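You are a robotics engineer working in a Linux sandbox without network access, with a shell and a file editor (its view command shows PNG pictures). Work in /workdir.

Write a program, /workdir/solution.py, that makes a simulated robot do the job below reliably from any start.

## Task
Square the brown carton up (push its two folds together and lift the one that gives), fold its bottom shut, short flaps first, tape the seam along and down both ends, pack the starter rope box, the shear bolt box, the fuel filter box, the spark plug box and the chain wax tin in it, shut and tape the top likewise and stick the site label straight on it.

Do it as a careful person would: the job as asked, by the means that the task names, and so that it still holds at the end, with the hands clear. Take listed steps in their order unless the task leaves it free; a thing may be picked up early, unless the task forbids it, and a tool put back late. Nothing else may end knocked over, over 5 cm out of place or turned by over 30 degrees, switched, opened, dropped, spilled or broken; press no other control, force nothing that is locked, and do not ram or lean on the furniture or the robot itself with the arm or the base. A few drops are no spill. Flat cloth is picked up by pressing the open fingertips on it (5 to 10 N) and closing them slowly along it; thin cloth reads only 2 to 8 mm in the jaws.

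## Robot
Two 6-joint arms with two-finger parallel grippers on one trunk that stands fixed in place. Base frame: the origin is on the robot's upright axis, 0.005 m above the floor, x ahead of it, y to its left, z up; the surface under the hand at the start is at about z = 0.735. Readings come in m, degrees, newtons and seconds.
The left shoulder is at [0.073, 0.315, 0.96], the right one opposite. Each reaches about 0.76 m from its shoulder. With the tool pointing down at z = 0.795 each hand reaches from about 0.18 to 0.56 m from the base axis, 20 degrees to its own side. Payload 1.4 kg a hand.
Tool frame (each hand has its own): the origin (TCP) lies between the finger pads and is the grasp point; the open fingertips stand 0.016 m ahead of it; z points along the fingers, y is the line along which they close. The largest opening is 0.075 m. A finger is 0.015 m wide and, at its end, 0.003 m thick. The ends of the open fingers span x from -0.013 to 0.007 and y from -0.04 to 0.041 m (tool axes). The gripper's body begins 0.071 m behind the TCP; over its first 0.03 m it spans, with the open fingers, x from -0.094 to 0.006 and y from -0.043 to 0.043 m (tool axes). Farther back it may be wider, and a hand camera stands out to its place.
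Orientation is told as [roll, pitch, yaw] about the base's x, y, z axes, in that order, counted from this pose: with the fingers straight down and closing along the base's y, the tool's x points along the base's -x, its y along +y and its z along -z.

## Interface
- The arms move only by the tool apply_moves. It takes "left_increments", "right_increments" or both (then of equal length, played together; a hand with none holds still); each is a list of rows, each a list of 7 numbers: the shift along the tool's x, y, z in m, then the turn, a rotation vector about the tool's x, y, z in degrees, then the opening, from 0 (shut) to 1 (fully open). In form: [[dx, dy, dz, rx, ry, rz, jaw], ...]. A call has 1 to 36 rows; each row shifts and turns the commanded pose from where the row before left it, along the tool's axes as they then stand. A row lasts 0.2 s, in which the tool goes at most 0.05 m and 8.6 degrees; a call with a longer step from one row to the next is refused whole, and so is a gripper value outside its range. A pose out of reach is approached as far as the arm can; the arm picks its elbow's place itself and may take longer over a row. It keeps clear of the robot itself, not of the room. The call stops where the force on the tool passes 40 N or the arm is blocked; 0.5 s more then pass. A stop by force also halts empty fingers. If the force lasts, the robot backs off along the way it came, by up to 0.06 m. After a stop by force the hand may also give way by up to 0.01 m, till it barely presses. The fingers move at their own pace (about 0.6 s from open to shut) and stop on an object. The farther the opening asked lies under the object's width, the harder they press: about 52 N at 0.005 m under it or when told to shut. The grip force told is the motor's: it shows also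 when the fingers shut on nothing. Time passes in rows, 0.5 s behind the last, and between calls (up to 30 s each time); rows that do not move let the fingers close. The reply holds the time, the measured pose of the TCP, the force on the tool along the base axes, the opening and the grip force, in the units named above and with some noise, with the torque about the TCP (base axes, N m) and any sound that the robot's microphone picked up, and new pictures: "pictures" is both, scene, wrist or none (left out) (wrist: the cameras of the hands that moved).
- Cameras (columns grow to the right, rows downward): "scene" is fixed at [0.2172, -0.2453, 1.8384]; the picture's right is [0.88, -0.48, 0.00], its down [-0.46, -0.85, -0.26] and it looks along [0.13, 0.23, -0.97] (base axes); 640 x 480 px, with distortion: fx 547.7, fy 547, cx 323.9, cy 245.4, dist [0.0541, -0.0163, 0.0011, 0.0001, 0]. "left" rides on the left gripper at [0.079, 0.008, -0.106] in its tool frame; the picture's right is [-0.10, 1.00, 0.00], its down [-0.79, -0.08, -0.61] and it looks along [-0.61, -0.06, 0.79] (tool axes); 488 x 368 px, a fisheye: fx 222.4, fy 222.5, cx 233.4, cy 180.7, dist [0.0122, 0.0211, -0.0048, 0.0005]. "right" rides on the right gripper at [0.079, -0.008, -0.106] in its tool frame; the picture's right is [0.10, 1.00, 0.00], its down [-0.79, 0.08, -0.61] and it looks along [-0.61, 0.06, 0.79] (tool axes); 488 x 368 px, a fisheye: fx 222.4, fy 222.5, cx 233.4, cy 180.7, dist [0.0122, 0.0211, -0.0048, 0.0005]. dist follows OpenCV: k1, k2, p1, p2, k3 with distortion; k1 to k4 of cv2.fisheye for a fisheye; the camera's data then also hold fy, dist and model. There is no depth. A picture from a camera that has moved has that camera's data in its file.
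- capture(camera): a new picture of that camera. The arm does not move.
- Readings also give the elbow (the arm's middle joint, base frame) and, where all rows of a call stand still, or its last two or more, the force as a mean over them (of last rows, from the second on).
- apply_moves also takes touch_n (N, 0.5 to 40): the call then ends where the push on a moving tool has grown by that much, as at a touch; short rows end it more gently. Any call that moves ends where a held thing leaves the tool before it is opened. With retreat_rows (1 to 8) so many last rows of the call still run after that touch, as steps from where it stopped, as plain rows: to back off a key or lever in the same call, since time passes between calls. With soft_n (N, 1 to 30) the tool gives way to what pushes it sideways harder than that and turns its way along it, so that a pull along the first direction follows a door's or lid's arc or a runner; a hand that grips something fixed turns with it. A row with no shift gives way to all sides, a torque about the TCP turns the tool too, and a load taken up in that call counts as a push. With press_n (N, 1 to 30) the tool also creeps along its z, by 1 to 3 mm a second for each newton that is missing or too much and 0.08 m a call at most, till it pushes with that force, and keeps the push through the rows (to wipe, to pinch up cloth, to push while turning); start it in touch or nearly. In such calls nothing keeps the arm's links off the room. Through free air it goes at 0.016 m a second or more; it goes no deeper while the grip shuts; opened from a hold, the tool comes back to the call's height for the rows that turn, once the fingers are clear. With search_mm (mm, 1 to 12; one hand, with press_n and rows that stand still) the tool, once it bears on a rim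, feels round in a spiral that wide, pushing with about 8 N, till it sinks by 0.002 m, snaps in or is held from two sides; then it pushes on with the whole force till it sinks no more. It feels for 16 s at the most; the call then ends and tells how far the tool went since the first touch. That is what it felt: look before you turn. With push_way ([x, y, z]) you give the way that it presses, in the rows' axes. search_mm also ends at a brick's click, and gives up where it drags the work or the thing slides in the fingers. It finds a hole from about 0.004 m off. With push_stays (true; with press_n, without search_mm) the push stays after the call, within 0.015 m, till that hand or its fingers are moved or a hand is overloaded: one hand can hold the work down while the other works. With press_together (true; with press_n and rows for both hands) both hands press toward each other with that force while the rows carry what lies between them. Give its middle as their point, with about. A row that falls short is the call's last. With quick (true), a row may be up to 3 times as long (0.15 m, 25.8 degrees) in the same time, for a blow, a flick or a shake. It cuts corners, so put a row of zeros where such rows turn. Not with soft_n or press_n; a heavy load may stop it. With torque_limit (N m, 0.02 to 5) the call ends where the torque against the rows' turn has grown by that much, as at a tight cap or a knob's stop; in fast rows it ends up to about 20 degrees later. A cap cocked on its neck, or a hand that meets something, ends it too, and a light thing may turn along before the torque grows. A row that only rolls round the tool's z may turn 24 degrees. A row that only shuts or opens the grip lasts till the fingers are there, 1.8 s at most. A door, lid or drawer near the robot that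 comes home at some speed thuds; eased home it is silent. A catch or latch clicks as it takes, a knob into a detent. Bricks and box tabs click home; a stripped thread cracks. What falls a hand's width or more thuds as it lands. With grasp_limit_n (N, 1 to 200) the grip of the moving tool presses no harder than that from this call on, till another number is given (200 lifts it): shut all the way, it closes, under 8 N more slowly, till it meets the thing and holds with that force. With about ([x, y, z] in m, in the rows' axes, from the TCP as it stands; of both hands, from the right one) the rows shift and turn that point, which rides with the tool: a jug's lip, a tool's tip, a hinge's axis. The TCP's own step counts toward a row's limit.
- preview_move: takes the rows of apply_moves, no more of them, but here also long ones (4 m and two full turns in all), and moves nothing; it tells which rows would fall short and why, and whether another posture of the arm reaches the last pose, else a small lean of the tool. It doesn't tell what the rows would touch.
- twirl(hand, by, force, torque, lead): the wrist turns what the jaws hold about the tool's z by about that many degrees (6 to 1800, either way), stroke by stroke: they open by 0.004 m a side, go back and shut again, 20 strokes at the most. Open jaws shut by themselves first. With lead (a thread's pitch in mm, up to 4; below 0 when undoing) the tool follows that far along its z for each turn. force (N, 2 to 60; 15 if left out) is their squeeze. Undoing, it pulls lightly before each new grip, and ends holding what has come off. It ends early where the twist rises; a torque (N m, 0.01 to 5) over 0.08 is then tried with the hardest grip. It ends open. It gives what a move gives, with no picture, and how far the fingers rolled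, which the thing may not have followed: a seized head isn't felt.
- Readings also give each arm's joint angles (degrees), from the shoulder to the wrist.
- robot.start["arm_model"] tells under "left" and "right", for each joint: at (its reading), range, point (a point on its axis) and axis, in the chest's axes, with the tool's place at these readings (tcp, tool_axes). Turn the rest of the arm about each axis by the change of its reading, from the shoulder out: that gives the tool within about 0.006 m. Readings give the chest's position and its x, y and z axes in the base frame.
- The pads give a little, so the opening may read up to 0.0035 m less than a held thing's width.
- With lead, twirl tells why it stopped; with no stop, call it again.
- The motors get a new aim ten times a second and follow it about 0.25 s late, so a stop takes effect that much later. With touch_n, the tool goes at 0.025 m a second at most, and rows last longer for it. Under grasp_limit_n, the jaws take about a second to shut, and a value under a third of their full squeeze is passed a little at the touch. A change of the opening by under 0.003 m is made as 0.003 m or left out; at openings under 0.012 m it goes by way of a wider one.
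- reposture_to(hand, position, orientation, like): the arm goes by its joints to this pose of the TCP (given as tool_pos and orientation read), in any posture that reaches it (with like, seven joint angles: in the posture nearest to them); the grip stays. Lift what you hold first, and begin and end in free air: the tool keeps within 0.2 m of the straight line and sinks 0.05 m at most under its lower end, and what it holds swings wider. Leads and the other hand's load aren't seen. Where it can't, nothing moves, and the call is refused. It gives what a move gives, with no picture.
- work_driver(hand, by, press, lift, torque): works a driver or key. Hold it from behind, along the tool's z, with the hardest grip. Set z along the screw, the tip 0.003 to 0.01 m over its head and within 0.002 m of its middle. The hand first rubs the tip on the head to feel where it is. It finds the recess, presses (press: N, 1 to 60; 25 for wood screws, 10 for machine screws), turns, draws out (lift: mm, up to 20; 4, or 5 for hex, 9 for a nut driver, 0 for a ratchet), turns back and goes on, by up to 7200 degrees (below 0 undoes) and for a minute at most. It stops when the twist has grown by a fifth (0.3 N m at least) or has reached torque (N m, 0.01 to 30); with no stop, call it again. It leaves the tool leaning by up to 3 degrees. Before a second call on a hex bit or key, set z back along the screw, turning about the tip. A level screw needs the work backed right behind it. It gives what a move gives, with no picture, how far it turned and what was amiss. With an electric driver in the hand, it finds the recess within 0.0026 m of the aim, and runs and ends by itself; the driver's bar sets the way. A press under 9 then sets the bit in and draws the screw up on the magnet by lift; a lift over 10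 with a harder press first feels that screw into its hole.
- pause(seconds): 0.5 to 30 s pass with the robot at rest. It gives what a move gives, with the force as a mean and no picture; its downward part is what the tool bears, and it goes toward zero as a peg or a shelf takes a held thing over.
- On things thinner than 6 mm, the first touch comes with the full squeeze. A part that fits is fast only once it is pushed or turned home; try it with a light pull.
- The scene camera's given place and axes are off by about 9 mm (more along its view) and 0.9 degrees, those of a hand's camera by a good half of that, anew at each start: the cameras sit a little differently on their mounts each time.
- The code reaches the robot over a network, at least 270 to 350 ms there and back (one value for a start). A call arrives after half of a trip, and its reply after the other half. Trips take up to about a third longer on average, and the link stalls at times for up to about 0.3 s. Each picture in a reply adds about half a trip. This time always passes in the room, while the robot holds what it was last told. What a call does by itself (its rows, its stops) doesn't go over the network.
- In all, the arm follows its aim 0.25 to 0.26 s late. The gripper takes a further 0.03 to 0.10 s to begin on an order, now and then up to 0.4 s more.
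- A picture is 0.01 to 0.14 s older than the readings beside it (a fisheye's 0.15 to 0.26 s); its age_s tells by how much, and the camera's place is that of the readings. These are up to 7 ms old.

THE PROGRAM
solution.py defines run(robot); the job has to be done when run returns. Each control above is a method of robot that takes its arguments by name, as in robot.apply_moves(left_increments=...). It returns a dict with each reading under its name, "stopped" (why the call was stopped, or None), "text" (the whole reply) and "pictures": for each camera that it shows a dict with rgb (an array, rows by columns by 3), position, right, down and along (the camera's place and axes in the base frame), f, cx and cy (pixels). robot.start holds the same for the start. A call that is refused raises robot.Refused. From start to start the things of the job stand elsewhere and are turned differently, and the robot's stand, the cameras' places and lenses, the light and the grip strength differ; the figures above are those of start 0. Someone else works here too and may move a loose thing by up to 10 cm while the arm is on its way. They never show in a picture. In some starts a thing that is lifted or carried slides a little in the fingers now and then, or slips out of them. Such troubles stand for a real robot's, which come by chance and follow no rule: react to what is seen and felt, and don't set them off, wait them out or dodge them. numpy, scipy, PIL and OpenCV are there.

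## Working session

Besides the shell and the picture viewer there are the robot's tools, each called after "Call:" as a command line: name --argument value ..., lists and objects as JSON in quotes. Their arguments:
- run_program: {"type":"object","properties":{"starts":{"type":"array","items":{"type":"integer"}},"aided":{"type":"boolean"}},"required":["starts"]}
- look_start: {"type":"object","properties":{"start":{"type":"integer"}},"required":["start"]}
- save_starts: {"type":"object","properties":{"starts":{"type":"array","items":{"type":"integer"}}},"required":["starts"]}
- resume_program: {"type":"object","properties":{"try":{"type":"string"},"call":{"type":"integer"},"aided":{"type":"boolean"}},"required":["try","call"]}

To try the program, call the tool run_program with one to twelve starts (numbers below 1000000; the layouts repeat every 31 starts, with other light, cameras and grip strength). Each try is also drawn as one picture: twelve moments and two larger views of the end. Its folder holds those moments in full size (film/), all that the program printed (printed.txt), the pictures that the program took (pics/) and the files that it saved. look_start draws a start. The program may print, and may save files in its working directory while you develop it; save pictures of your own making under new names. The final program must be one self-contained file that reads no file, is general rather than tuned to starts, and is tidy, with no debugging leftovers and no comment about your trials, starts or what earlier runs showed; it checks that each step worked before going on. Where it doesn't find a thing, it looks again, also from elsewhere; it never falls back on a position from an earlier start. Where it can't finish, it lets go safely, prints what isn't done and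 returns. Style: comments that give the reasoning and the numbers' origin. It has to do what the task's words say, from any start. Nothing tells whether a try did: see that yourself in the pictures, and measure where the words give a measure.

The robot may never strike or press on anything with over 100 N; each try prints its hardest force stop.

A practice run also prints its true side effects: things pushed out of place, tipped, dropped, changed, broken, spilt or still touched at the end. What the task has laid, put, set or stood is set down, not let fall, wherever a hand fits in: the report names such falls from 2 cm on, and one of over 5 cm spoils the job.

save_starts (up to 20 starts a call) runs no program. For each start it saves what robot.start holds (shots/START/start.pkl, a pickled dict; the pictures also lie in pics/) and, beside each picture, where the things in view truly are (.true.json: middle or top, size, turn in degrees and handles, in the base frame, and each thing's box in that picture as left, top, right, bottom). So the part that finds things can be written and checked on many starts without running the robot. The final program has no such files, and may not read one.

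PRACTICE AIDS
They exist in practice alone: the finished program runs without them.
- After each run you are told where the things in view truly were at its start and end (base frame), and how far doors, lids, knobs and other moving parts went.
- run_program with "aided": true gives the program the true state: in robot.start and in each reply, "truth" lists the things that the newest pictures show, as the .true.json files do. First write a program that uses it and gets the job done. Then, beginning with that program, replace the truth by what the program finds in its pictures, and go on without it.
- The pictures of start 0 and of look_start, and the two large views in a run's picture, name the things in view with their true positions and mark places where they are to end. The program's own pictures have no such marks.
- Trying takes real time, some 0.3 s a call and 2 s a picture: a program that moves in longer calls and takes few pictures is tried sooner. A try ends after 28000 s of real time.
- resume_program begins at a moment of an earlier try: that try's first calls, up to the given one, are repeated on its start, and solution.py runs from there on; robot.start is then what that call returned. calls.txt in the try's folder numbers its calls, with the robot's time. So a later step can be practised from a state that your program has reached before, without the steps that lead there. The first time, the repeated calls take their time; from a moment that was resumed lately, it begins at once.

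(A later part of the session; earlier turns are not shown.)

```bash
cd /workdir && cat src/h_*.py src/i_*.py
```

```text
# ---------------------------------------------------------------- taking and putting down

def persist(step, bench, *arguments):
    """Do a step that starts from what it sees; try again if it fails."""
    for tries_left in (3, 2, 1, 0):
        try:
            return step(bench, *arguments)
        except Failed as trouble:
            recover(bench)
            if not tries_left:
                raise
            print(f"Once more, since {trouble}.")


def recover(bench):
    """Get both hands into free air, and look for what has slipped out of them."""
    lost = [release(arm) for arm in bench.arms if arm.load.thing and has_slipped(arm)]
    bench.withdraw()
    for thing in lost:
        bench.find(thing)


def has_slipped(arm):
    return arm.gap < arm.load.thing.width - 0.012


def release(arm):
    """Note that an arm's load now lies below where it was held."""
    thing, pose = arm.load.thing, arm.pose @ arm.load.seat
    thing.take([*pose[:2, 3], yaw_of(pose)])
    arm.load = Load()
    return thing


def best_grasp(bench, thing, room_after):
    """The path to a grasp for which room_after(load) says that the thing can be put down."""
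    blocks = bench.obstacles(thing)

    def room_for(path):
        spare = room(thing.arm, path, blocks)
        return min(spare, room_after(thing.as_load(path[-1].pose))) if spare > 0 else spare

    return rate(thing.grasps(), room_for).option


def take(bench, thing, room_after=lambda load: AMPLE):
    """Grasp and lift a thing, unless it is held already."""
    arm = thing.arm
    if arm.load.thing is thing:
        return
    path = bench.reach_for(thing, lambda: {
        arm: needed(best_grasp(bench, thing, room_after), f"take the {thing.name}")})[arm]
    bench.move({arm: path}, speed=0.06)
    if norm(arm.miss) < 0.012:
        bench.move({arm: [path[-1]._replace(gap=0)]}, grasp_limit_n=thing.grip)
    LOG('  take', thing.name, STATE(bench, [arm]))
    if abs(arm.gap - thing.width) > 0.007:
        bench.move({arm: [path[-1]] * 2 + path[::-1]}, speed=0.06)
        raise Failed(f"the grasp missed the {thing.name}")
    thing.home = thing.pose if thing.home is None else thing.home
    # As far as the hand has missed its aim along the jaws' line, they have centred the thing.
    missed = nudge(change_of(path[-1].pose, arm.pose) * [1, 0, 1, 0, 1, 0])
    arm.load, thing.pose = thing.as_load(path[-1].pose @ missed), None
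    bench.move({arm: [Aim(shift(z=0.05) @ path[-1].pose)]}, speed=0.06)


def check_hold(arm):
    if has_slipped(arm):
        raise Failed(f"the {arm.load.thing.name} has slipped out")


def gauge(bench, arm):
    """See how a load sits in the jaws: it may have slid or swivelled between them."""
    def pose(v):
        return arm.pose @ nudge([v[0], 0, v[1], 0, v[2], 0]) @ arm.load.seat

    thing, (view,) = arm.load.thing, bench.look([arm])
    check_hold(arm)
    del view.loads[arm]
    found = fit([view], lambda v: {thing.colour: apply(pose(v), thing.faces)}, [0, 0, 0],
                [0.006, 0.006, 6], FROM_AFAR)
    LOG('  gauge #%d' % G.n, thing.name, found.values * [1e3, 1e3, 1], found.match, found.shown, found.doubt * [1e3, 1e3, 1])
    if found.match > 0.5:
        arm.load = thing.as_load(arm.pose, pose(found.values))


def lowering(pose, load):
    """The path that sets a load down at a pose, with the gap to which the jaws will open."""
    return [Aim(shift(z=height) @ pose @ inv(load.seat), min(load.thing.width + 0.02, OPENING))
            for height in (0.06, 0.01, -0.001)]


def held(path):
    """A path with the jaws left as they are."""
    return [aim._replace(gap=None) for aim in path]


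def set_down(bench, arm, path):
    """Follow a path with the jaws shut, open them at its end and go back along it."""
    bench.move({arm: held(path)}, speed=0.06)
    LOG('  down', STATE(bench, [arm]))
    check_hold(arm)
    release(arm)
    bench.move({arm: [path[-1]] * 2 + path[::-1]}, speed=0.08)


def parking_places(bench, thing, keep_out):
    """Free places for a thing; they cost least where it is easily taken again, far from the carton."""
    arm, blocks = thing.arm, bench.obstacles(thing)
    places = np.array([placed(*arm.shoulder[:2, 3], thing.height, way * arm.side) @ placed(far, 0, 0, yaw)
                       for way in range(-45, 91, 3) for far in np.arange(0.2, 0.63, 0.02) for yaw in (0, -35, 35)])
    around = moved(places, balls_on([block(*box) for box in thing.boxes]))
    places = places[(bench.on_table(around).min(1) > 0.015) & (distance_to(blocks, around) > 0.03)
                    & (distance_to(keep_out, around) > 0.025)]
    q, margin = arm.joints_for(places @ thing.grasp())
    spare = np.minimum(0.001 * margin, distance_to(blocks, arm_balls(arm.links(q), OPENING)))
    costs = (0.006 * (spare < 0.005) + np.clip(AMPLE - spare, 0, AMPLE) / 4
             + np.maximum(0.36 - norm((places - bench.carton.pose)[:, :3, 3]), 0) / 50)
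    return list(zip(costs, places))


def put(bench, thing, places):
    """Put a thing at the best of some (cost, pose) places."""
    blocks = bench.obstacles(thing)

    def best_place(load):
        return rate(places, lambda pose: room(thing.arm, lowering(pose, load), blocks, load))

    take(bench, thing, lambda load: best_place(load).room)
    arm = thing.arm
    path = lowering(needed(best_place(arm.load).option, f"put the {thing.name} down"), arm.load)
    bench.approach({arm: held(path)})
    set_down(bench, arm, path)
    bench.find(thing, bench.look([arm]))


def take_for(bench, thing, room_after):
    """Take a thing by a grasp that suits some work. If it lies or is held such that there is none,
    it is first put where it can be taken better."""
    load = thing.arm.load
    if room_after(load) <= 0 if load.thing is thing else not best_grasp(bench, thing, room_after):
        LOG('  regrasp', thing.name)
        put(bench, thing, parking_places(bench, thing, [hull(bench.carton, bench.carton.pose, 0.02)]))
    take(bench, thing, room_after)


# ---------------------------------------------------------------- squaring the carton up

# The carton lies on one long wall. Its left fold stays on the table; the right one rises. Shut
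# fingertips hardly slide on card or table, so they land first, push only then, and follow the card.
FLAT = LONG + SHORT + CARD
# As the tube goes over to the left it is slid to the right, so that it stays above where it lay.
SLIDE = 0.085
SQUARE_ENOUGH = 77  # from here the short flaps push the walls square as they go down
# A crease springs back by some 50 degrees: from 135 to about square. The stages give the corner's
# angle, the share of the slide, and how hard the right fold is pushed to the left and down.
SQUARING = [(40, 0, 6.5, 1.5), (55, 0, 4.5, 1.5), (70, 0, 3.5, 1.5), (85, 0.4, 3.5, 2), (100, 1, 3, 2),
            (107, 1, 3, 7), (120, 1, 2, 8), *[(145, 1, 1, 9)] * 12, (120, 1, 0, 3), (100, 1, 0, 0)]


def diagonal(corner):
    """From the left fold's hinge to the right one's."""
    return np.array([LONG + SHORT * cos(corner), 0, SHORT * sin(corner)])


def left_fold(pose, corner=2):
    """A frame on the table under the lying carton's left fold, x to the right and y away."""
    return pose @ shift(-diagonal(corner)[0] / 2)


def off(aim, way, force=NO_FORCE):
    """An aim moved some way; it pushes only if a force is given."""
    return Aim(shift(*way) @ aim.pose, aim.gap, force, aim.at)


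def touching(frame, place, attitude, point=FINGERTIP, force=NO_FORCE, gap=0.0):
    """The aim that puts a point of the fingers at a place, all told in a frame."""
    return Aim(frame @ shift(*place - apply(attitude, point)) @ attitude, gap, frame[:3, :3] @ force,
               np.array(point))


def squaring_paths(frame, goal, corner, arm):
    """On the flat carton a push has a lever of only 3 mm to open it, and none at all if it bears on
    the card's outer edges. So each hand pokes its fold with one corner of its tips, tilted such that
    this is as high as the hinge when they stand on the table: 4 mm on the left, 9 mm on the right.
    The right hand is open, so that its other finger can bear down on the tube once it leans over."""
    stages = [(max(angle, corner), between(frame, goal, share), np.array([push, 0, press]))
              for angle, share, push, press in SQUARING]

    def stopping(pitch, lean):
        def at(there, x, z, force=NO_FORCE):
            return touching(there, [x, 0, z], hand(0 * Z, 103, pitch, lean), [0.006, -0.002, TIP], force)
        # The tips stand on the table while the wall is a ramp; later the hand draws back from it.
        x = -0.004 - CARD * sin(corner)
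        return [at(frame, x, 0.08), *[at(frame, x, 0.003)] * 2,
                *(at(there, x, 0.003, push[0] * (X - Z) / 2 - 2 * Z) if angle < 80 else
                  at(there, -0.007 - 0.0024 * max(angle - 100, 0), 0.012, push[0] * X * (angle < 110))
                  for angle, there, push in stages), at(goal, -0.04, 0.07)]

    def pushing(pitch, lean):
        gap = 0.017 / sin(lean) / cos(pitch)  # the upper tip is 17 mm higher than the lower one

        def at(there, angle, x, z=0.0, force=NO_FORCE):
            return touching(there, diagonal(angle) + [x, 0, CARD * (angle < AJAR) + z],
                            hand(0 * Z, 103, pitch, lean), [-0.009, -gap / 2, TIP], force, gap)
        return [at(frame, corner, 0.012, 0.08), at(frame, corner, 0.007 + 0.012 * (corner > AJAR)),
                at(frame, corner, -0.008 * (corner < AJAR)),
                *(at(there, angle, 0, 0, -push) for angle, there, push in stages),
                at(goal, 80, 0.03, 0.05)]

    if arm.side > 0:
        paths = [stopping(pitch, -44) for pitch in (20, 10, 30, 40)]
    else:
        paths = [pushing(*tilt) for tilt in ((32, 24), (34, 17), (29, 30))]
    return [(k / 1000, path) for k, path in enumerate(paths)]


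def sliding_paths(start, end, arm):
    """A fingertip grips the card about three times as well as the table does."""
    for pitch, out, far in itertools.product((20, 30, 40, 5), (0.15, 0.11), (-0.03, 0.03)):
        def on(frame, height, force=NO_FORCE):
            return touching(frame, [-out * arm.side, far, 0.013 + height], hand(0 * Z, 90, pitch), force=force)
        drag = 1.2 * unit(change_of(start, end)[:3]) - 2 * Z
        yield abs(pitch - 20) / 1e4 + (0.15 - out) / 50, [
            on(start, 0.09), on(start, 0), on(start, 0, -2 * Z), on(end, 0, drag), on(end, 0), on(end, 0.07)]


def squaring_needs(bench):
    fold = left_fold(np.eye(4))
    return [Need(arm, squaring_paths(fold, fold @ shift(SLIDE), 2, arm)) for arm in bench.arms]


def place_to_square_up(bench):
    """Where the flat carton should lie for both hands to have room at its folds, and one to raise it."""
    carton, blocks, across = bench.carton, bench.fixtures(), turn(Z, CROSSWISE)
    tube = carton.at(left_fold(across) @ shift(SLIDE + LONG / 2))
    tube.corner = 90
    needs = squaring_needs(bench)
    pinches = [Need(arm, [(cost, carried(inv(across), path[:7]))
                          for cost, path in raising_paths(tube, ahead(tube.pose), arm)]) for arm in bench.arms]

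    def room_for(pose):
        # The near flaps may hang over the table's edge, but not the walls.
        spare = standing_room(bench, carton, [pose], overhang=0.055)[0] + 0.005
        if spare > 0:
            spare = min(spare, room_at(pose, needs, blocks) - 0.003)
        return min(spare, max(room_at(pose, [need], blocks) for need in pinches)) if spare > 0 else spare

    changes = itertools.product(np.arange(-5, 6) * 0.02, np.arange(-5, 3) * 0.025, (0, -8, 8))
    return choose([(np.hypot(x, y) / 50 + abs(yaw) / 8000 + 0.004 * bool(x or y or yaw),
                    carton.pose @ placed(x, y, 0, yaw)) for x, y, yaw in changes], room_for,
                  "square the carton up")


def make_room(bench):
    """Put aside what lies round the carton, and slide it to where it can be squared up."""
    carton = bench.carton
    for _ in range(4):
        pose = place_to_square_up(bench)
        LOG('  slide', change_of(carton.pose, pose)[[0, 1, 5]])
        make_way(bench, [hull(carton, pose, -0.003)], pose, squaring_needs(bench))
        if np.allclose(pose, carton.pose):
            return
        bench.move(bench.reach_for_carton(lambda arm: sliding_paths(carton.pose, pose, arm),
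                                        "slide the carton"), speed=0.06)
        carton.pose = pose
        bench.find(carton, bench.look())


def break_open(bench, stop, poke):
    """Push the flat carton's folds together and lift the right one. The card first comes up as one
    stiff plate, and gives at 12 to 20 N. Tells whether it did."""
    left, right = bench.arms
    way = bench.carton.pose[:3, :3]
    bench.move({arm: [arm.aim._replace(force=-3.5 * Z)] for arm in bench.arms})
    poke = off(poke, (right.pose - right.aim.pose)[2, 3] * Z, way @ [-2, 0, -1])
    bench.move({right: [poke]}, speed=0.02)

    def squeeze(*stages):
        """The left tips bear on the table, whose friction takes half the push."""
        bench.move({left: [stop._replace(force=way @ (force * (X - Z) / 2 - 2 * Z)) for _, force in stages],
                    right: [off(poke, way @ (fold - flat), -force * way @ unit(fold))
                            for fold, force in stages]}, speed=0.05)
        return norm(left.tip - right.tip)

    flat = diagonal(2)
    raised = unit(diagonal(36)) * norm(flat)
    rigid = squeeze((flat, 6), (raised, 7))
    gave = any(squeeze((raised, force)) < rigid - 0.008 for force in range(11, 27, 3))
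    LOG('gave', gave, norm(bench.right.aim.force), STATE(bench))
    if not gave:
        squeeze((raised, 7), (flat, 6), (flat, 0))
    return gave


def square_up(bench):
    """Open the tube, and bend it so far past square that it springs back to square."""
    carton = bench.carton
    if carton.corner < AJAR:
        make_room(bench)
    goal = left_fold(carton.pose, carton.corner) @ shift(SLIDE * (carton.corner < 45))
    paths = bench.reach_for_carton(
        lambda arm: squaring_paths(left_fold(carton.pose, carton.corner), goal, carton.corner, arm),
        "square the carton up")
    bench.move({arm: path[:2] for arm, path in paths.items()}, speed=0.06, grasp_limit_n=200)
    if carton.corner > AJAR or break_open(bench, *(path[2] for path in paths.values())):
        bench.move({arm: path[2 + (carton.corner < AJAR):] for arm, path in paths.items()}, speed=0.06)
        carton.corner, carton.pose = 85, goal @ shift(diagonal(85)[0] / 2)
    else:
        bench.move({arm: path[1::-1] for arm, path in paths.items()}, speed=0.06)
    bench.find(carton, bench.look())
    if carton.corner < SQUARE_ENOUGH:
        raise Failed("the carton does not stay square")
```

```bash
cd /workdir && cat src/j_*.py src/k_*.py
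```

```text
# ---------------------------------------------------------------- moving the carton

# Each piece of work wants the carton at a spot of its own: with its long side pointing away from
# the robot, or across. A need is an arm's choice of paths for that work, in the carton's frame.
LENGTHWISE, CROSSWISE = 0, -90
Need = namedtuple("Need", "arm options load", defaults=(Load(),))
ENOUGH = 0.008
MOVE_COST = 0.01  # so much more room is worth moving the carton for


def turned_to(pose, yaw, period=180):
    """Of the poses that differ by half turns, or by quarter turns, the one nearest to a yaw."""
    return pose @ turn(Z, period * round((yaw - yaw_of(pose)) / period))


def ahead(pose):
    return turned_to(pose, 0, 90)


def options_at(spot, need):
    return [(cost, carried(spot, path)) for cost, path in need.options]


def room_at(spot, needs, blocks):
    spare = AMPLE
    for need in needs:
        if spare > 0:
            spare = min(spare, best_room(need.arm, options_at(spot, need), blocks, need.load))
    return spare


def with_later(spare, spot, later, blocks):
    """Needs that could be met elsewhere count only once there is enough room for the others."""
    return min(spare, max(room_at(spot, later, blocks), 0) + ENOUGH) if spare > ENOUGH else spare


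def make_way(bench, keep_out, spot=np.eye(4), needs=(), things=None):
    """Put aside the loose things that lie in some blocks or leave no room for some needs."""
    staying = bench.fixtures()
    swept = [each for need in needs for each in swept_by(
        need.arm, best_path(need.arm, options_at(spot, need), staying, need.load) or [], need.load)]
    least = min(room_at(spot, needs, staying), ENOUGH)
    for thing in things or bench.loose:
        if thing.pose is None:
            continue
        if (distance_to(keep_out, balls_on(thing.blocks())) < ENOUGH
                or room_at(spot, needs, staying + thing.blocks()) < least):
            LOG('  park', thing.name)
            persist(put, bench, thing, parking_places(bench, thing, keep_out + swept))
        staying += thing.blocks()


def hull(carton, pose, margin):
    at, half = block(*carton.boxes[0], pose)
    return at, half + margin


def standing_room(bench, carton, poses, keep_free=(), overhang=0.02):
    """The room round the carton at each of some poses; it may overhang the table by a little."""
    around = moved(np.array(poses), balls_on([block(*carton.boxes[0])]))
    return np.minimum(distance_to([*bench.fixtures(), *keep_free], around) - 0.005,
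                      bench.on_table(around).min(1) + overhang)


def spots_for(bench, carton, yaw, keep_free=()):
    """Where the carton can stand. A spot costs more the farther off and the tighter it is, and for
    each loose thing that lies there."""
    spots = np.array([placed(x, y, 0, yaw + turned) for x in np.arange(0.28, 0.57, 0.02)
                      for y in np.arange(-0.3, 0.31, 0.025) for turned in range(-36, 37, 6)])
    spare = standing_room(bench, carton, spots, keep_free)
    spots, spare = spots[spare > 0.005], spare[spare > 0.005]
    costs = (np.maximum(AMPLE - spare, 0) + norm((spots - carton.pose)[:, :3, 3]) / 60
             + np.abs(wrap(yaw_of(spots) - yaw)) / 3e4)
    for thing in bench.loose:
        if thing.pose is not None:
            costs += (0.004 if thing is bench.gun else 0.002) * (distance_to([hull(carton, np.eye(4), 0.05)],
                                          moved(inv(spots), balls_on(thing.blocks()))) < 0)
    return list(zip(costs, spots))


def pinch_flap(bench, arm, path, grip):
    """Go to a path's second aim and shut the jaws on a flap there. Returns the rest of the path."""
    bench.move({arm: path[:2]}, speed=0.08)
    DBG('astride')
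    bench.move({arm: [path[1]._replace(gap=0)]}, grasp_limit_n=grip)
    DBG('pinched')
    if not 0.001 < arm.gap < path[1].gap - 0.025:
        bench.move({arm: [path[1]] * 3 + path[:1]}, speed=0.08)
        raise Failed("the fingers missed the flap")
    return path[2:]


def rolling(carton, goal, angles):
    """The frames of the carton's far lower edge as it is tipped over that and drawn to a goal."""
    start = ahead(carton.pose)
    far = apply(inv(start) @ carton.pose, carton.faces)[..., 0].max()
    return np.array([between(start @ shift(far), goal @ shift(-carton.body[2, 3]), np.interp(angle, [15, 75], [0, 1]))
                     @ turn(Y, angle) @ shift(-far) for angle in angles])


def raising_paths(carton, goal, arm):
    """A hand pinches the lying carton's upper flap and swings it up. It cannot come in level, so
    its jaws grip lightly, and close as the flap turns in line with them."""
    edge = shift(-HEIGHT / 2 - FLAP, -SHORT / 2 * cos(carton.corner), 2 * carton.body[2, 3] - CARD / 2)
    angles = np.array([0, 0, 0, 0, 10, 20, 32, 45, 57, 68, 79, 90, 90, 90, 90, 90, 90])
    rolled = rolling(carton, goal, angles) @ edge
    rolled[0] = rolled[0] @ shift(-0.04)
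    rolled[2:-5, 2, 3] += 0.004
    rolled[-1, 2, 3] += 0.055
    for dip in (35, 45, 55):
        askew = np.maximum(dip - angles, 0)
        across = 0.026 * sin(askew) / cos(askew)  # how much of the opening the flap takes up
        frames = rolled @ turn(Y, askew - 90) @ np.array([shift(width / 2) for width in across])
        gaps = [across[0] + 0.037] * 2 + [0] * 11 + [0.04] * 4
        for pitch, along in itertools.product((25, 40, 10, 50), (0, 0.035, -0.035)):
            yield (dip - 35) / 3000 + abs(pitch - 25) / 1e4 + abs(along) / 20, list(map(
                Aim, frames @ hand([0, along, -0.026], -90 * arm.side, pitch), gaps))


def astride(hinge, arm, place, push, pitch, lean, gap):
    """Open jaws that push inward and down with the outer pad; the fingers' shells would slip."""
    return touching(hinge, place * [1, arm.side, 1], turn(X, -arm.side * lean) @ hand(0 * Z, 0, pitch),
                    [0.006, arm.side * gap / 2, TIP], [0, -arm.side * push[0], -push[1]], gap)


def clasping_paths(frames, arm):
    """Both hands hold the carton between their outer pads, just under its upper edges, and take the
    point between them through some frames. Under a squeeze of 9 N the soft wrists would buckle."""
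    # How far the pads are out and up from where they hold, and the squeeze.
    closing = [(0.012, 0.06, 0), (0.012, 0, 0), (0, 0, 0)]
    stages = [*((frames[0], *stage) for stage in closing), *((frame, 0, 0, 5) for frame in frames),
              *((frames[-1], *stage) for stage in closing[::-1])]
    for pitch, lean in itertools.product((15, 28, 3, 40), (48, 57)):
        yield abs(pitch - 15) / 1e4 + (lean - 48) / 3000, [
            astride(frame, arm, np.array([0, SHORT / 2 + CARD + out, up]), (squeeze, -0.1 * squeeze), pitch, lean, OPENING)
            for frame, out, up, squeeze in stages]


def tipping_paths(carton, goal, arm):
    """Lifted by its near upper corner, the standing carton swings under that by its own weight.
    It is then let down over the edge that is lowest."""
    corner = np.array([-LONG / 2 - CARD + 0.022, 0, carton.top[2, 3] + CARD - 0.022])
    start, edge = ahead(carton.pose) @ shift(*corner), goal @ shift(-carton.body[2, 3])
    return clasping_paths([start, start, *(
        edge @ shift(*apply(turn(Y, angle), corner - (LONG / 2 + CARD) * X) + lift * Z)
        for angle, lift in ((54, 0.004), (63, 0.002), (72, 0), (81, 0), (90, -0.002), (90, -0.002)))], arm)


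def tipping_needs(bench, carton, goal=None):
    """What each hand has to do to tip the carton, about where it is or toward a goal."""
    paths_for = tipping_paths if carton.stands else raising_paths
    return [Need(arm, list(paths_for(carton, ahead(carton.pose if goal is None else goal), arm)))
            for arm in bench.arms]


def tip_over(bench, yaw, later=()):
    """Roll the carton a quarter turn away from the robot: both hands lay it down, one raises it."""
    carton, blocks = bench.carton, bench.fixtures()
    tipped = carton.tipped(ahead(carton.pose))
    raising = tipping_needs(bench, tipped.at(np.eye(4)))

    def needs_for(spot, arms):
        return [need for need in tipping_needs(bench, carton, spot) if need.arm in arms]

    def room_for(plan):
        spare = room_at(np.eye(4), needs_for(*plan), blocks)
        if spare > 0 and carton.stands:
            return min(spare, max(room_at(plan[0], [need], blocks) for need in raising))
        return with_later(spare, plan[0], later, blocks)

    plans = [(cost + abs(change[5]) / 1e4, (spot, arms)) for cost, spot in spots_for(bench, tipped, yaw)
             for change in [change_of(ahead(carton.pose), ahead(spot))] if norm(change[:2]) < 0.16 and abs(change[5]) < 25
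             for arms in ([bench.arms] if carton.stands else zip(bench.arms))]
    spot, arms = choose(plans, room_for, "tip the carton")
    LOG('  tip', spot[:2, 3], int(yaw_of(spot)), [arm.name for arm in arms], room_for((spot, arms)))
    make_way(bench, [hull(carton, carton.pose, 0), hull(tipped, spot, 0.025)], needs=needs_for(spot, arms))
    paths = bench.reach_for_carton(lambda arm: needs_for(spot, [arm])[0].options, "tip the carton", arms)
    if not carton.stands:
        paths = {arm: pinch_flap(bench, arm, path, 10) for arm, path in paths.items()}
    try:
        bench.move(paths, speed=0.07)
    except Failed as trouble:
        print(f"While tipping the carton, {trouble}.")
        recover(bench)
    if not bench.carton_became(carton.tipped(ahead(spot))):
        raise Failed("the carton did not tip over")


def way_to(bench, goal):
    """Poses that lead the standing carton to a goal, if need be in a bow round what is fixed."""
    carton, shares = bench.carton, np.linspace(0, 1, 9)
    straight = [between(carton.pose, goal, share) for share in shares]
    ways = [(np.hypot(x, y) / 20, [shift(x * sin(180 * share), y * sin(180 * share)) @ pose
                                   for share, pose in zip(shares, straight)])
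            for x, y in itertools.product((0, -0.025, 0.025, -0.05, 0.05), repeat=2)]
    return rate(ways, lambda way: standing_room(bench, carton, way[1:], overhang=0.07).min() + 0.005).option


def turning_paths(tops, sides):
    """A hand pinches an upright long flap and takes the carton's top through some poses."""
    for side, along, back, pitch in itertools.product(sides, (0, 0.03, -0.03), (0, 180), (25, 10, 40)):
        grasp = hand([along, side * (SHORT + CARD) / 2, 0.04], back, pitch)
        first, last = tops[0] @ grasp, tops[-1] @ grasp
        yield abs(along) / 20 + abs(pitch - 25) / 1e4, [
            Aim(shift(z=0.09) @ first, 0.04), Aim(first, 0.04),
            *(Aim(shift(z=0.004) @ top @ grasp, 0) for top in tops),
            Aim(last, 0), *[Aim(last, 0.04)] * 3, Aim(shift(z=0.08) @ last, 0.04)]


def drag_toward(bench, goal, sides):
    """Take the standing carton by a long flap, as far toward a goal as one grasp will go."""
    carton = bench.carton
    ways = list(filter(None, (way_to(bench, goal @ turn(Z, half)) for half in (0, 180))))

    def best(blocks):
        options = [(cost + abs(change_of(way[0], way[-1])[5]) / 1e4 + extra, (arm, path, way[:count]))
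                   for way in ways for count, extra in ((9, 0), (7, 0.01), (5, 0.011), (3, 0.02))
                   for cost, path in turning_paths([pose @ shift(z=carton.top[2, 3])
                                                    for pose in [carton.pose, *way[1:count]]], sides)
                   for arm in bench.free_arms()]
        return choose(options, lambda option: room(*option[:2], blocks), "turn the carton")

    arm, path, way = best(bench.fixtures())
    ways = [way]
    make_way(bench, [hull(carton, pose, 0.01) for pose in way[1:]] + [hull(carton, goal, 0.02)])
    (arm, path), = bench.reach_for(carton, lambda: dict([best(bench.obstacles(carton))[:2]])).items()
    rest = pinch_flap(bench, arm, path, 30)
    try:
        bench.move({arm: rest}, speed=0.08)
    finally:
        carton.pose = upright(arm.pose @ inv(path[1].pose) @ carton.pose)
    bench.find(carton, bench.look())


def lift_to(bench, goal):
    """Once its long flaps are folded, both hands carry the carton."""
    carton = bench.carton
    way = needed(way_to(bench, turned_to(goal, yaw_of(carton.pose))), "carry the carton")
    make_way(bench, [hull(carton, pose, 0.015) for pose in way[1:]])
    bench.move(bench.reach_for_carton(
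        lambda arm: clasping_paths([ahead(pose) @ shift(z=carton.top[2, 3] - 0.014)
                                    for pose in [carton.pose, *way[1:]]], arm), "carry the carton"), speed=0.06)
    carton.pose = way[-1]
    bench.find(carton, bench.look())


def bring(bench, yaw, needs, later=(), keep_free=()):
    """Get the standing carton to a spot that suits some needs, and if it can later ones too."""
    carton, blocks = bench.carton, bench.fixtures()

    def room_for(spot):
        return with_later(room_at(spot, needs, blocks), spot, later, blocks)

    for moves in range(6):
        here = turned_to(carton.pose, yaw)
        spots = [(cost + MOVE_COST * (1 + moves / 2), spot) for cost, spot in spots_for(bench, carton, yaw, keep_free)]
        if abs(wrap(yaw_of(here) - yaw)) < 42 and standing_room(bench, carton, [here], keep_free)[0] > -0.005:
            spots.append((0, here))
        spot = choose(spots, room_for, "work at the carton")
        LOG('  spot', spot[:2, 3], int(yaw_of(spot)), room_for(spot), 'here' if spot is here else '')
        if spot is here:
            return make_way(bench, [], here, needs)
        for thing in filter(None, [arm.load.thing for arm in bench.arms]):
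            put(bench, thing, parking_places(bench, thing, [hull(carton, spot, 0.03)]))
        sides = [side for side in (1, -1) if carton.flaps[1 + side] < 25]
        if sides:
            drag_toward(bench, spot, sides)
        else:
            lift_to(bench, spot)
    raise Failed("the carton does not get to where the hands can work at it")


# ---------------------------------------------------------------- folding the flaps

WAY_BACK = 6  # so many of a path's last aims let the flap rise again
HALF_FOLDED = 48  # where a flap comes to rest that has been pushed level


def hinge_of(top, flap, arm):
    """The frame in the hinge of a flap that is on an arm's side; odd ones are short."""
    return top @ (shift(0, arm.side * LONG / 2, -CARD) if flap % 2 else shift(y=arm.side * SHORT / 2))


def fold_stages(flap):
    """The flap's angle, the push (a crease takes about 1.8 N m a metre), and how far the fingertip
    is out and up from where it pushes."""
    push = 4.5 if flap % 2 else 7
    return [(0, 0, 0.012, 0.06), (0, 0, 0.012, 0), (0, 0, 0, 0), (4, push / 2, 0, 0),
            *((angle, push, 0, 0) for angle in range(15, 91, 15)), (91, 1.3 * push, 0, 0),
            (75, push / 3, 0, 0), (60, 0, 0, 0), (45, 0, 0, 0), (35, 0, 0.004, 0), (25, 0, 0.012, 0),
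            (15, 0, 0.012, 0.06)]


def folding_paths(top, flap, arm):
    for pitch, lean in itertools.product((15, 28, 3), (30, 40)):
        yield abs(pitch - 15) / 1e4 + (lean - 30) / 3000, [
            astride(hinge_of(top, flap, arm), arm, apply(turn(X, angle), [0, CARD + out, 0.056]) + up * Z,
                    (push * cos(angle), push * sin(max(angle, 20))), pitch, lean, 0.036)
            for angle, push, out, up in fold_stages(flap)]


def backing_paths(top, flap, arm, folded):
    """The other hand takes the push: low on its own flap, or on the wall once that flap is folded."""
    height, rise, gap, leans = (-0.014, 1, OPENING, (48, 57)) if folded else (0.02, 1.5, 0.05, (20, 28))
    for pitch, lean in itertools.product((15, 28, 3), leans):
        yield abs(pitch - 15) / 1e4 + (lean - leans[0]) / 3000, [
            astride(hinge_of(top, flap, arm), arm, np.array([0, CARD + out, height + rise * up]),
                    (push * cos(angle), 0), pitch, lean, gap) for angle, push, out, up in fold_stages(flap)]


def overfolding_paths(top, arm):
    """Bent right down into the carton, the short flaps spring back to level. The fingers are shut
    and have their straight side toward the hinge."""
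    for yaw in (90, 82, 74):
        def at(angle, force, out=0.0):
            pitch = np.interp(angle, [61, 90, 140, 155], [46, 36, 23, 16])
            flap = hinge_of(top, 1, arm) @ turn(X, arm.side * angle)
            tip = apply(flap, [0, arm.side * (CARD + out + 0.0075 * abs(cos(pitch + angle))), 0.054])
            return Aim(hand(tip, yaw_of(top) - arm.side * yaw, pitch), 0, -arm.side * force * flap[:3, 1])
        yield (90 - yaw) / 3000, [
            at(35, 0, 0.06), at(42, 0), at(55, 2), *(at(angle, 4.5) for angle in (70, 85, 100, 120, 140, 155)),
            at(140, 1), at(120, 0), at(100, 0), at(75, 0), at(50, 0, 0.03), at(35, 0, 0.06)]


def flap_needs(bench, height, short):
    """The left flap goes first."""
    top = placed(0, 0, height, 90 * short)
    return [Need(arm, list(paths)) for arm in bench.arms for paths in
            [folding_paths(top, short, arm), backing_paths(top, short, arm, arm is bench.left),
             overfolding_paths(top, arm)][:2 + short]]


def push_flaps(bench, paths_for, flaps, angle):
    """Follow paths after which some flaps should rest at an angle. Held down for some seconds, a
    crease springs back less. Returns views of the carton."""
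    carton = bench.carton
    paths = bench.reach_for_carton(paths_for, "fold the flaps")
    bench.move({arm: path[:-WAY_BACK] for arm, path in paths.items()}, speed=0.055, rest=25)
    LOG('  folded', STATE(bench), TRUE())
    short_by = max(arm.miss[2] for arm in paths)
    bench.move({arm: path[-WAY_BACK:] for arm, path in paths.items()}, speed=0.06)
    if short_by > 0.025:
        raise Failed("a flap did not give")
    carton.flaps[flaps] = angle
    views = bench.views_of(carton.body[:3, 3], bench.arms)
    bench.find(carton, views)
    return views


def fold_flaps(bench):
    """Push the flaps on both sides level, one after the other: pushed at once, only the weaker of
    them would give. Returns their numbers."""
    carton = bench.carton
    flaps = [(round(yaw_of(inv(carton.pose) @ ahead(carton.pose)) / 90) + 1 + arm.side) % 4 for arm in bench.arms]
    for worker, flap in zip(bench.arms, flaps):
        def paths_for(arm):
            top = ahead(carton.top)
            return (folding_paths(top, flap, arm) if arm is worker else
                    backing_paths(top, flap, arm, carton.flaps[flap ^ 2] > HALF_FOLDED / 2))
        if carton.flaps[flap] < HALF_FOLDED - 12:
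            views = push_flaps(bench, paths_for, flap, HALF_FOLDED)
            unfolded = carton.at(carton.pose)
            unfolded.flaps[flap] = 0
            stands = coloured(views, "card", *(apply(carton.pose, each.faces) for each in (unfolded, carton)))
            LOG('  stands', stands)
            if stands > 0.3:
                carton.become(unfolded)
                raise Failed("a flap still stands")
    return flaps
```

```bash
cd /workdir && cat src/l_*.py src/m_*.py src/n_*.py src/z_*.py
```

```text
# ---------------------------------------------------------------- taping

TAB = 0.046  # the leaflet shows the tape about this far down each end
Stroke = namedtuple("Stroke", "start far_wall onto_top first_part along round_edge near_wall cut away")
# The gun's slant from the upright has to keep its side plate off the far edge, which a skew helps,
# and its blade and roll off the near one. With cost: the slants at both walls, and the skew.
GUN_TILTS = [((far - 12) / 1500 + (48 - near) / 2000, (far, near, skew))
             for far, skew in ((12, 8), (15, 11), (18, 14)) for near in (48, 43)]


def stroke_for(top, seat, far, near, skew):
    """The roller's way up the far wall, along the seam and down the near wall, where the gun is
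    tilted until the blade bites. Pushing round a corner, it would slip back; so it goes free there."""
    def at(x, z, slant, yaw=0.0, push=(0, 0)):
        attitude = turn(Z, yaw) @ turn(X, 90) @ turn(Z, slant - 90) @ inv(seat)
        return touching(top, [x, 0, z], attitude, apply(seat, ROLLER), [push[0], 0, push[1]], None)

    wall, level = LONG / 2 + CARD + ROLLER_RADIUS, CARD + ROLLER_RADIUS - 0.002
    over = 22 + (far - 12) * 1.5
    return Stroke(
        [at(wall + 0.012, 0.045, over + 5, -skew), at(wall + 0.016, 0, far + 6, -skew),
         at(wall + 0.014, -TAB, far + 3, -skew), at(wall - 0.002, -TAB, far, -skew),
         *[at(wall - 0.002, -TAB, far, -skew, (-6.5, 0))] * 2],
        [at(wall - 0.002, -0.025, far + 1, -skew, (-6.5, 0)), at(wall - 0.002, -0.005, far + 5, -skew, (-6, 0)),
         at(wall, 0.006, far + 8, -skew / 2), at(wall, level + 0.012, over + 6)],
        [at(0.099, level + 0.012, over + 2), at(0.098, level, over + 2),
         *[at(0.098, level, over + 2, 0, (0, -5))] * 2],
        [at(0.055, level, over - 2, 0, (0, -10))],
        [at(-0.095, level, near, 0, (0, -10))],
        [at(-0.104, level, near, 0, (0, -8)), at(-0.104, level, near),
         at(-wall - 0.01, level + 0.004, near), at(-wall - 0.01, -0.018, near),
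         *[at(-wall, -0.018, near, 0, (2, 0))] * 2],
        [at(-wall, -0.012, near, 0, (4.5, 0)), at(-wall, -TAB, near, 0, (5, 0))],
        [at(-wall, -TAB, 34, 0, (5, 0)), at(-wall - 0.005, -TAB - 0.003, 22, 0, (4, 0))],
        [at(-wall - 0.005, -TAB, 22), at(-wall - 0.03, -TAB, 22), at(-wall - 0.025, 0.04, 32)])


def shutting_paths(top):
    """The open fingers land on both long flaps and close as they press them down."""
    for yaw, pitch in itertools.product((-40, -30, -50), (40, 32, 48)):
        def at(angle, force, height=0.0):
            y, z = apply(turn(X, angle), [0, CARD, 0.06])[1:]
            gap = min((SHORT + 2 * y - 0.003) / cos(yaw), OPENING)
            return touching(top, [-0.052, 0, z + height - 0.003], hand(0 * Z, yaw, pitch), [0.006, 0, TIP], -force * Z, gap)
        yield (abs(yaw + 40) + abs(pitch - 40)) / 5000, [
            at(48, 0, 0.05), at(48, 0), *(at(angle, (angle - 48) / 4) for angle in range(55, 91, 7)), at(90, 17)]


def steadying_paths(top):
    """A fingertip bears on the taped part of the left flap."""
    for yaw, pitch in itertools.product((-75, -60, -90, -45), (38, 48, 28)):
        def at(height, force=0):
            return touching(top, [0.04, 0.045, CARD + height - 0.003], hand(0 * Z, yaw, pitch), [0.006, 0, TIP], -force * Z)
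        yield (abs(yaw + 75) + abs(pitch - 38)) / 5000, [off(at(0.05), 0.05 * top[:3, 1]), at(0.02), at(0), at(0, 12)]


def stroke_paths(top, seat):
    return [(cost, sum(stroke_for(top, seat, *tilt), [])) for cost, tilt in GUN_TILTS]


def taping_needs(bench, height):
    top, load = shift(z=height), bench.gun.as_load(Gun.grasp(), np.eye(4))
    return [Need(bench.right, stroke_paths(top, load.seat), load),
            Need(bench.left, list(shutting_paths(top))), Need(bench.left, list(steadying_paths(top)))]


def seam_is_covered(carton, view):
    """The tape is a much deeper brown than the card beside it. Where it shines that fades little by
    little; at a gap it ends at once."""
    points = [[(x, y, CARD) for x in np.linspace(-0.1, 0.1, 11)] for y in (-0.048, -0.012, 0.012, 0.048)]
    pixels = view.project(apply(carton.top, points))
    blue = np.log(sample(cv2.blur(view.rgb[..., 2], (3, 3)), pixels) + 1.0)
    deeper = (blue[[0, 3]].mean(0) - blue[1:3].min(0))[sample(unhidden(view), pixels).all(0)]
    LOG('  seam', (100 * deeper).astype(int))
    return (np.abs(deeper) > 0.3).any() and (np.abs(np.diff(deeper)) < 0.45).all()


def tape_seam(bench):
    """The left hand holds the flaps shut and the carton still while the right one runs the gun."""
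    left, right = bench.arms
    carton = bench.carton
    needs = taping_needs(bench, carton.top[2, 3])
    if room_at(ahead(carton.pose), needs, bench.fixtures()) <= 0:
        bring(bench, LENGTHWISE, needs)
    make_way(bench, [], ahead(carton.pose), needs, bench.goods)
    blocks = bench.obstacles(carton, bench.gun)
    take_for(bench, bench.gun, lambda load: best_room(right, stroke_paths(ahead(carton.top), load.seat), blocks, load))

    def gun_tilt():
        return choose(GUN_TILTS, lambda tilt: room(right, sum(stroke_for(ahead(carton.top), right.load.seat, *tilt), []), blocks),
                      "run the tape gun")

    shut = bench.reach_for(carton, lambda: {
        left: choose_path(left, shutting_paths(ahead(carton.top)), blocks, "hold the flaps shut"),
        right: stroke_for(ahead(carton.top), right.load.seat, *gun_tilt()).start})[left]
    gauge(bench, right)
    top, tilt = ahead(carton.top), gun_tilt()
    steady = choose_path(left, steadying_paths(top), blocks, "hold the carton")

    def roll(*parts, feel=0 * Z):
        """Do parts of the stroke. Where they end against the carton, that tells its place."""
        nonlocal top
        stroke = stroke_for(top, right.load.seat, *tilt)
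        reply = bench.move({right: [aim for part in parts for aim in getattr(stroke, part)]}, speed=0.045)
        LOG('  ', parts[0], reply["heard"].count("rip"), "snap" in reply["heard"], STATE(bench, [right]))
        if norm(right.miss) > 0.022:
            raise Failed("the tape gun is held up")
        top = top @ shift(*feel * (right.miss @ top[:3, :3]))
        return reply["heard"]

    bench.move({left: shut}, speed=0.05, grasp_limit_n=200)
    LOG('   shut', tilt, STATE(bench, [left]), TRUE())
    top = shift(*left.miss[:2] * (not carton.taped)) @ top  # by the flaps it drags the carton along
    # The tape rips as it comes off the roll, and snaps where it parts.
    first = roll("start", feel=X) + roll("far_wall")
    middle = roll("onto_top", feel=Z) + roll("first_part")
    if "rip" in middle:
        carton.become(carton.shut())
    bench.move({left: [*(off(shut[-1], up * Z + aside * top[:3, 1]) for up, aside in ((0, 0), (0.014, 0), (0.02, 0.1))), steady[0]]})
    middle += roll("along")
    bench.move({left: steady}, speed=0.06)
    last = roll("round_edge", feel=X) + roll("near_wall")
    end = roll("cut", "away")
    bench.move({left: steady[::-1]})
    views = bench.views_of(top[:3, 3], [left], 0.3, 15)
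    bench.find(carton, views)
    if min(first.count("rip"), last.count("rip")) < 2 or "snap" in middle + last or "snap" not in end:
        raise Failed("the tape has not run from end to end in one piece")
    if not seam_is_covered(carton, views[0]):
        raise Failed("a part of the seam is bare")


def lay_gun_down(bench, anywhere):
    """Back to where it lay, give or take a little; for the time being, another place will do."""
    gun = bench.gun
    places = [(np.hypot(x, y) / 5, gun.home @ shift(x, y)) for x, y in itertools.product((0, -0.015, 0.015), repeat=2)]
    if not anywhere and standing_room(bench, bench.carton, [bench.carton.pose], gun.blocks_at_home())[0] < -0.015:
        bring(bench, LENGTHWISE, [], label_needs(bench, bench.carton.top[2, 3]), gun.blocks_at_home())
    if anywhere:
        places += [(cost + AMPLE, pose) for cost, pose in
                   parking_places(bench, gun, [hull(bench.carton, bench.carton.pose, 0.03)])]
    put(bench, gun, places)
    astray = change_of(gun.home, gun.pose)
    if not anywhere and (norm(astray[:3]) > 0.033 or norm(astray[3:]) > 18):
        raise Failed("the tape gun is not back in its place")


# ---------------------------------------------------------------- packing

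# The short flaps sweep both ends of the carton, so everything goes lengthwise into its middle: the
# bolts on the rope at the far wall, the tin on the filter, the plug at the near wall. For each: its
# place across the carton, the height of its foot, and the lean that keeps the wedge of the fingers
# off what is beside them. A leaning box is set on one edge and settles as the jaws open.
SLOTS = {"starter rope box": (0.044, 0, 22), "shear bolt box": (0.049, 0.024, 21),
         "fuel filter box": (-0.051, 0, -22), "spark plug box": (-0.007, 0, 5),
         "chain wax tin": (-0.015, 0.038, -5)}
FLOOR = 1.5 * CARD  # one layer of flaps in the middle, two at the ends


def packing_paths(spot, load):
    """Down through the middle of the carton, and over to the thing's place only near the end.
    High up, the wrist cannot point straight down."""
    good = load.thing
    across, foot, lean = SLOTS[good.name]
    foot += FLOOR + good.width / 2 * abs(sin(lean))
    for half, along, away in itertools.product((0, 180), (0, -0.003, 0.003, -0.006, 0.006), (0, 0.7)):
        yield abs(along) / 2, [
            Aim(spot @ shift(along, across * share, foot + height) @ turn(X, lean * share + away * pitch)
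                @ turn(Z, half) @ inv(load.seat) @ turn(Y, -pitch), good.width + 0.007)
            for height, share, pitch in ((0.21 - foot, 0, 20), (0.11 - foot, 0, 7), (0.045, 1, 0),
                                         (0.008, 1, 0), (0, 1, 0))]


def packing_needs(goods):
    loads = [good.as_load(good.grasp(), np.eye(4)) for good in goods]
    return [Need(load.thing.arm, [option for option in packing_paths(np.eye(4), load) if not option[0]], load)
            for load in loads]


def pack(bench, good):
    arm, carton = good.arm, bench.carton

    def best_for(load, brush=0.012):
        """The upright flaps give way, so the hand may brush them."""
        return rate(packing_paths(turned_to(carton.pose, CROSSWISE), load),
                    lambda path: min(room(arm, path, bench.fixtures(), load),
                                     room(arm, path, carton.blocks(), load) + brush))

    if good.pose is None or not carton.holds(good.pose):
        if not arm.load.thing:
            bring(bench, CROSSWISE, packing_needs([good]),
                  packing_needs(bench.goods[bench.goods.index(good) + 1:]) + flap_needs(bench, carton.top[2, 3], True))
        # Jaws that lean against a box's sides would tilt it.
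        take_for(bench, good, lambda load: best_for(load, 0.005).score if abs(load.seat[1, 1]) > 0.999 else -1)
        bench.reach_for(carton, lambda: {arm: held(needed(best_for(arm.load).option, f"pack the {good.name}"))})
        gauge(bench, arm)
        set_down(bench, arm, needed(best_for(arm.load).option, f"pack the {good.name}"))
        DBG('packed')
        LOG(INSIDE(bench))
        if not carton.holds(good.pose):
            raise Failed(f"the {good.name} is not in the carton")
    good.pose = None


# ---------------------------------------------------------------- the label

# The label is pinched by its faces, at the end that stands out of the feeder. The fingers dip by a
# little more than their wedge, so that they can bring that end down on the carton; the rest of the
# label then hangs at HANG degrees. The hand may be turned in the label's plane and lie on either side.
PINCH, DIP, HANG = -0.043, 30, 43
LABEL_GRIPS = [(abs(yaw) / 6000, turn(Y, DIP) @ hand(0 * Z, yaw - roll, 0, roll))
               for yaw in (15, 0, -15, -30, -45, -60) for roll in (90, -90)]
# The leaflet shows it in the middle of a long flap; out of reach, another place on the top will do.
LABEL_PLACES = [(np.hypot(x, y) / 8, shift(x, 0.03 - y, CARD)) for x in (0, 0.04, -0.04, 0.02, -0.02) for y in (0, 0.03)]


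def peeling_path(label, grip):
    return [Aim(label.pose @ shift(PINCH + x, 0, z - 0.003) @ grip, gap) for x, z, gap in (
        (-0.04, 0.03, 0.03), (-0.03, 0, 0.03), (0, 0, 0.03), (-0.03, 0, 0), (-0.04, 0.03, 0), (-0.04, 0.11, 0))]


def laying_path(place, grip):
    """The label's far end lands first and the rest is swung down about it; the fingers draw out."""
    def at(angle, gap=0.0, x=0.0, y=0.0, z=0.0):
        return Aim(place @ shift(LABEL_HALF[0] + x, y, z) @ turn(Y, angle) @ shift(PINCH - LABEL_HALF[0])
                   @ turn(Y, -angle) @ grip, gap)
    return [at(HANG, z=0.05), *(at(angle) for angle in (HANG, 30, 17, 5)),
            *[at(5, 0.012, z=0.004)] * 3, at(5, 0.012, -0.032, 0, 0.006), at(5, 0.012, -0.032, 0.1, 0.03)]


def dabbing_paths(place, spots):
    """Two fingertips press on each of some spots."""
    for yaw, pitch in itertools.product((80, 65, 95, 50), (30, 40, 50)):
        def at(x, y, z, force=0):
            return touching(place, [x, y, z - 0.003], hand(0 * Z, yaw, pitch), [0.006, 0, TIP], -force * Z, 0.019)
        yield abs(yaw - 80) / 5000 + (pitch - 30) / 5000, [
            at(*spots[0], 0.05),
            *(at(*spot, *how) for spot in spots for how in ((0.012, 0), (0, 0), (0, 6), (0, 6), (0, 0), (0.012, 0))),
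            at(*spots[-1], 0.05)]


def label_grips(bench, blocks):
    return [(cost + AMPLE - min(spare, AMPLE), grip) for cost, grip in LABEL_GRIPS
            for spare in [room(bench.left, peeling_path(bench.label, grip), blocks, Load())] if spare > 0]


def label_needs(bench, height, places=LABEL_PLACES[:1]):
    grips = label_grips(bench, bench.obstacles(bench.label, bench.carton, *bench.loose))
    return [Need(bench.left, [(cost + extra, laying_path(shift(z=height) @ place, grip))
                              for cost, grip in grips for extra, place in places]),
            Need(bench.right, list(dabbing_paths(shift(z=height), [(0.08, 0.05)])))]


def stick_label(bench):
    left, right = bench.arms
    carton, label = bench.carton, bench.label

    def best_place(grip):
        return rate(LABEL_PLACES, lambda place: room(left, laying_path(ahead(carton.top) @ place, grip),
                                                     bench.obstacles(carton), Load()))

    if not left.load.blocks:
        bench.loose = []  # the gun is back in its place
        bring(bench, LENGTHWISE, label_needs(bench, carton.top[2, 3], LABEL_PLACES[:6:2]))
        grip = choose(label_grips(bench, bench.obstacles(label)), lambda grip: best_place(grip).room, "take the label")
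        path = bench.reach_for(label, lambda: {left: peeling_path(label, grip)})[left]
        bench.move({left: path[:3]}, speed=0.05)
        bench.move({left: [path[2]._replace(gap=0)]}, grasp_limit_n=20)
        bench.move({left: path[3:]}, speed=0.04)
        if coloured(bench.look([left]), "white", apply(label.pose, sheet(0, 0.05, -0.03, 0.03))) > 0.5:
            raise Failed("the label is still on the feeder")
        hanging = [block(0, 0.1, -0.04, 0.04, -0.01, 0.01, inv(grip) @ turn(Y, HANG))]
        left.load = Load(seat=inv(grip), blocks=hanging, balls=balls_on(hanging))
        DBG('peeled')
    grip = inv(left.load.seat)
    place = needed(best_place(grip).option, "lay the label")
    bench.find(carton, bench.views_of(carton.top[:3, 3], [right], 0.33, 15))
    lay = bench.reach_for(carton, lambda: {left: laying_path(ahead(carton.top) @ place, grip)})[left]
    place = ahead(carton.top) @ place
    bench.move({left: lay[:5]}, speed=0.05)
    left.load = Load()
    # The right hand holds the label's middle down while the left one comes off its glue.
    spots = [(0.038, 0), (0, 0), *itertools.product((-0.038, 0, 0.038), (0, -0.024, 0.024))]
    dabs = choose_path(right, dabbing_paths(place, spots), bench.obstacles(carton), "press the label on")
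    bench.travel({right: dabs[0]})
    bench.move({right: dabs[:11]}, speed=0.05)
    bench.move({left: lay[5:]}, speed=0.04)
    bench.move({right: dabs[11:]}, speed=0.05)
    views = bench.views_of(place[:3, 3], bench.arms, 0.33)
    bench.find(carton, views)
    found = fit(views, lambda v: {"white": apply(place @ placed(v[0], v[1], 0, v[2]), LABEL_SHEET)}, [0, 0, 0],
                [0.02, 0.02, 10], FROM_AFAR)
    LOG('  label', found, wrap(yaw_of(place) + found.values[2] - yaw_of(carton.pose), 90), G.truth.get('site label'))
    if found.match < 0.5 or abs(wrap(yaw_of(place) + found.values[2] - yaw_of(carton.pose), 90)) > 6:
        print("The label is not seen straight on the carton.")


# ---------------------------------------------------------------- the job

def stand_up(bench):
    if not bench.carton.stands:
        if bench.carton.corner < SQUARE_ENOUGH:
            square_up(bench)
        tip_over(bench, CROSSWISE, later=flap_needs(bench, FLAP + HEIGHT, True))


def fold_short_flaps(bench):
    bring(bench, CROSSWISE, flap_needs(bench, bench.carton.top[2, 3], True))
    push_flaps(bench, lambda arm: overfolding_paths(ahead(bench.carton.top), arm), fold_flaps(bench), 92)


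def fold_long_flaps(bench, last):
    """At a spot that suits the taping too, and if it can what comes after that."""
    height = bench.carton.top[2, 3]
    bring(bench, LENGTHWISE, taping_needs(bench, height) + flap_needs(bench, height, False),
          label_needs(bench, height) if last else tipping_needs(bench, bench.carton.at(np.eye(4)).shut()),
          bench.gun.blocks_at_home() * last)
    fold_flaps(bench)


def turn_over(bench):
    carton = bench.carton
    if carton.taped and carton.stands:
        bring(bench, LENGTHWISE, tipping_needs(bench, carton.at(np.eye(4))))
        tip_over(bench, LENGTHWISE)
    if not carton.stands:
        tip_over(bench, LENGTHWISE)


def stand_clear(bench):
    bench.travel({arm: Aim(arm.links(SURVEY[2])[-1], 0.03) for arm in bench.arms})


STEPS = [("look round", Bench.survey),
         ("square the carton up", square_up),
         ("stand it on end", stand_up),
         ("fold the bottom's short flaps", fold_short_flaps),
         ("fold the bottom's long flaps", fold_long_flaps, False),
         ("tape the bottom", tape_seam),
         ("lay the tape gun down", lay_gun_down, True),
         ("turn the carton over", turn_over),
         *((f"pack the {name}", lambda bench, k: pack(bench, bench.goods[k]), k) for k, name in enumerate(GOODS)),
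         ("fold the top's short flaps", fold_short_flaps),
         ("fold the top's long flaps", fold_long_flaps, True),
         ("tape the top", tape_seam),
         ("put the tape gun back", lay_gun_down, False),
         ("stick the label on", stick_label),
         ("take the hands away", stand_clear)]


def run(robot):
    bench = Bench(robot)
    for k, (_, step, *arguments) in enumerate(STEPS):
        try:
            persist(step, bench, *arguments)
        except Failed as trouble:
            print(f"Giving up, since {trouble}. Not done:", "; ".join(name for name, *_ in STEPS[k:]))
            return
```

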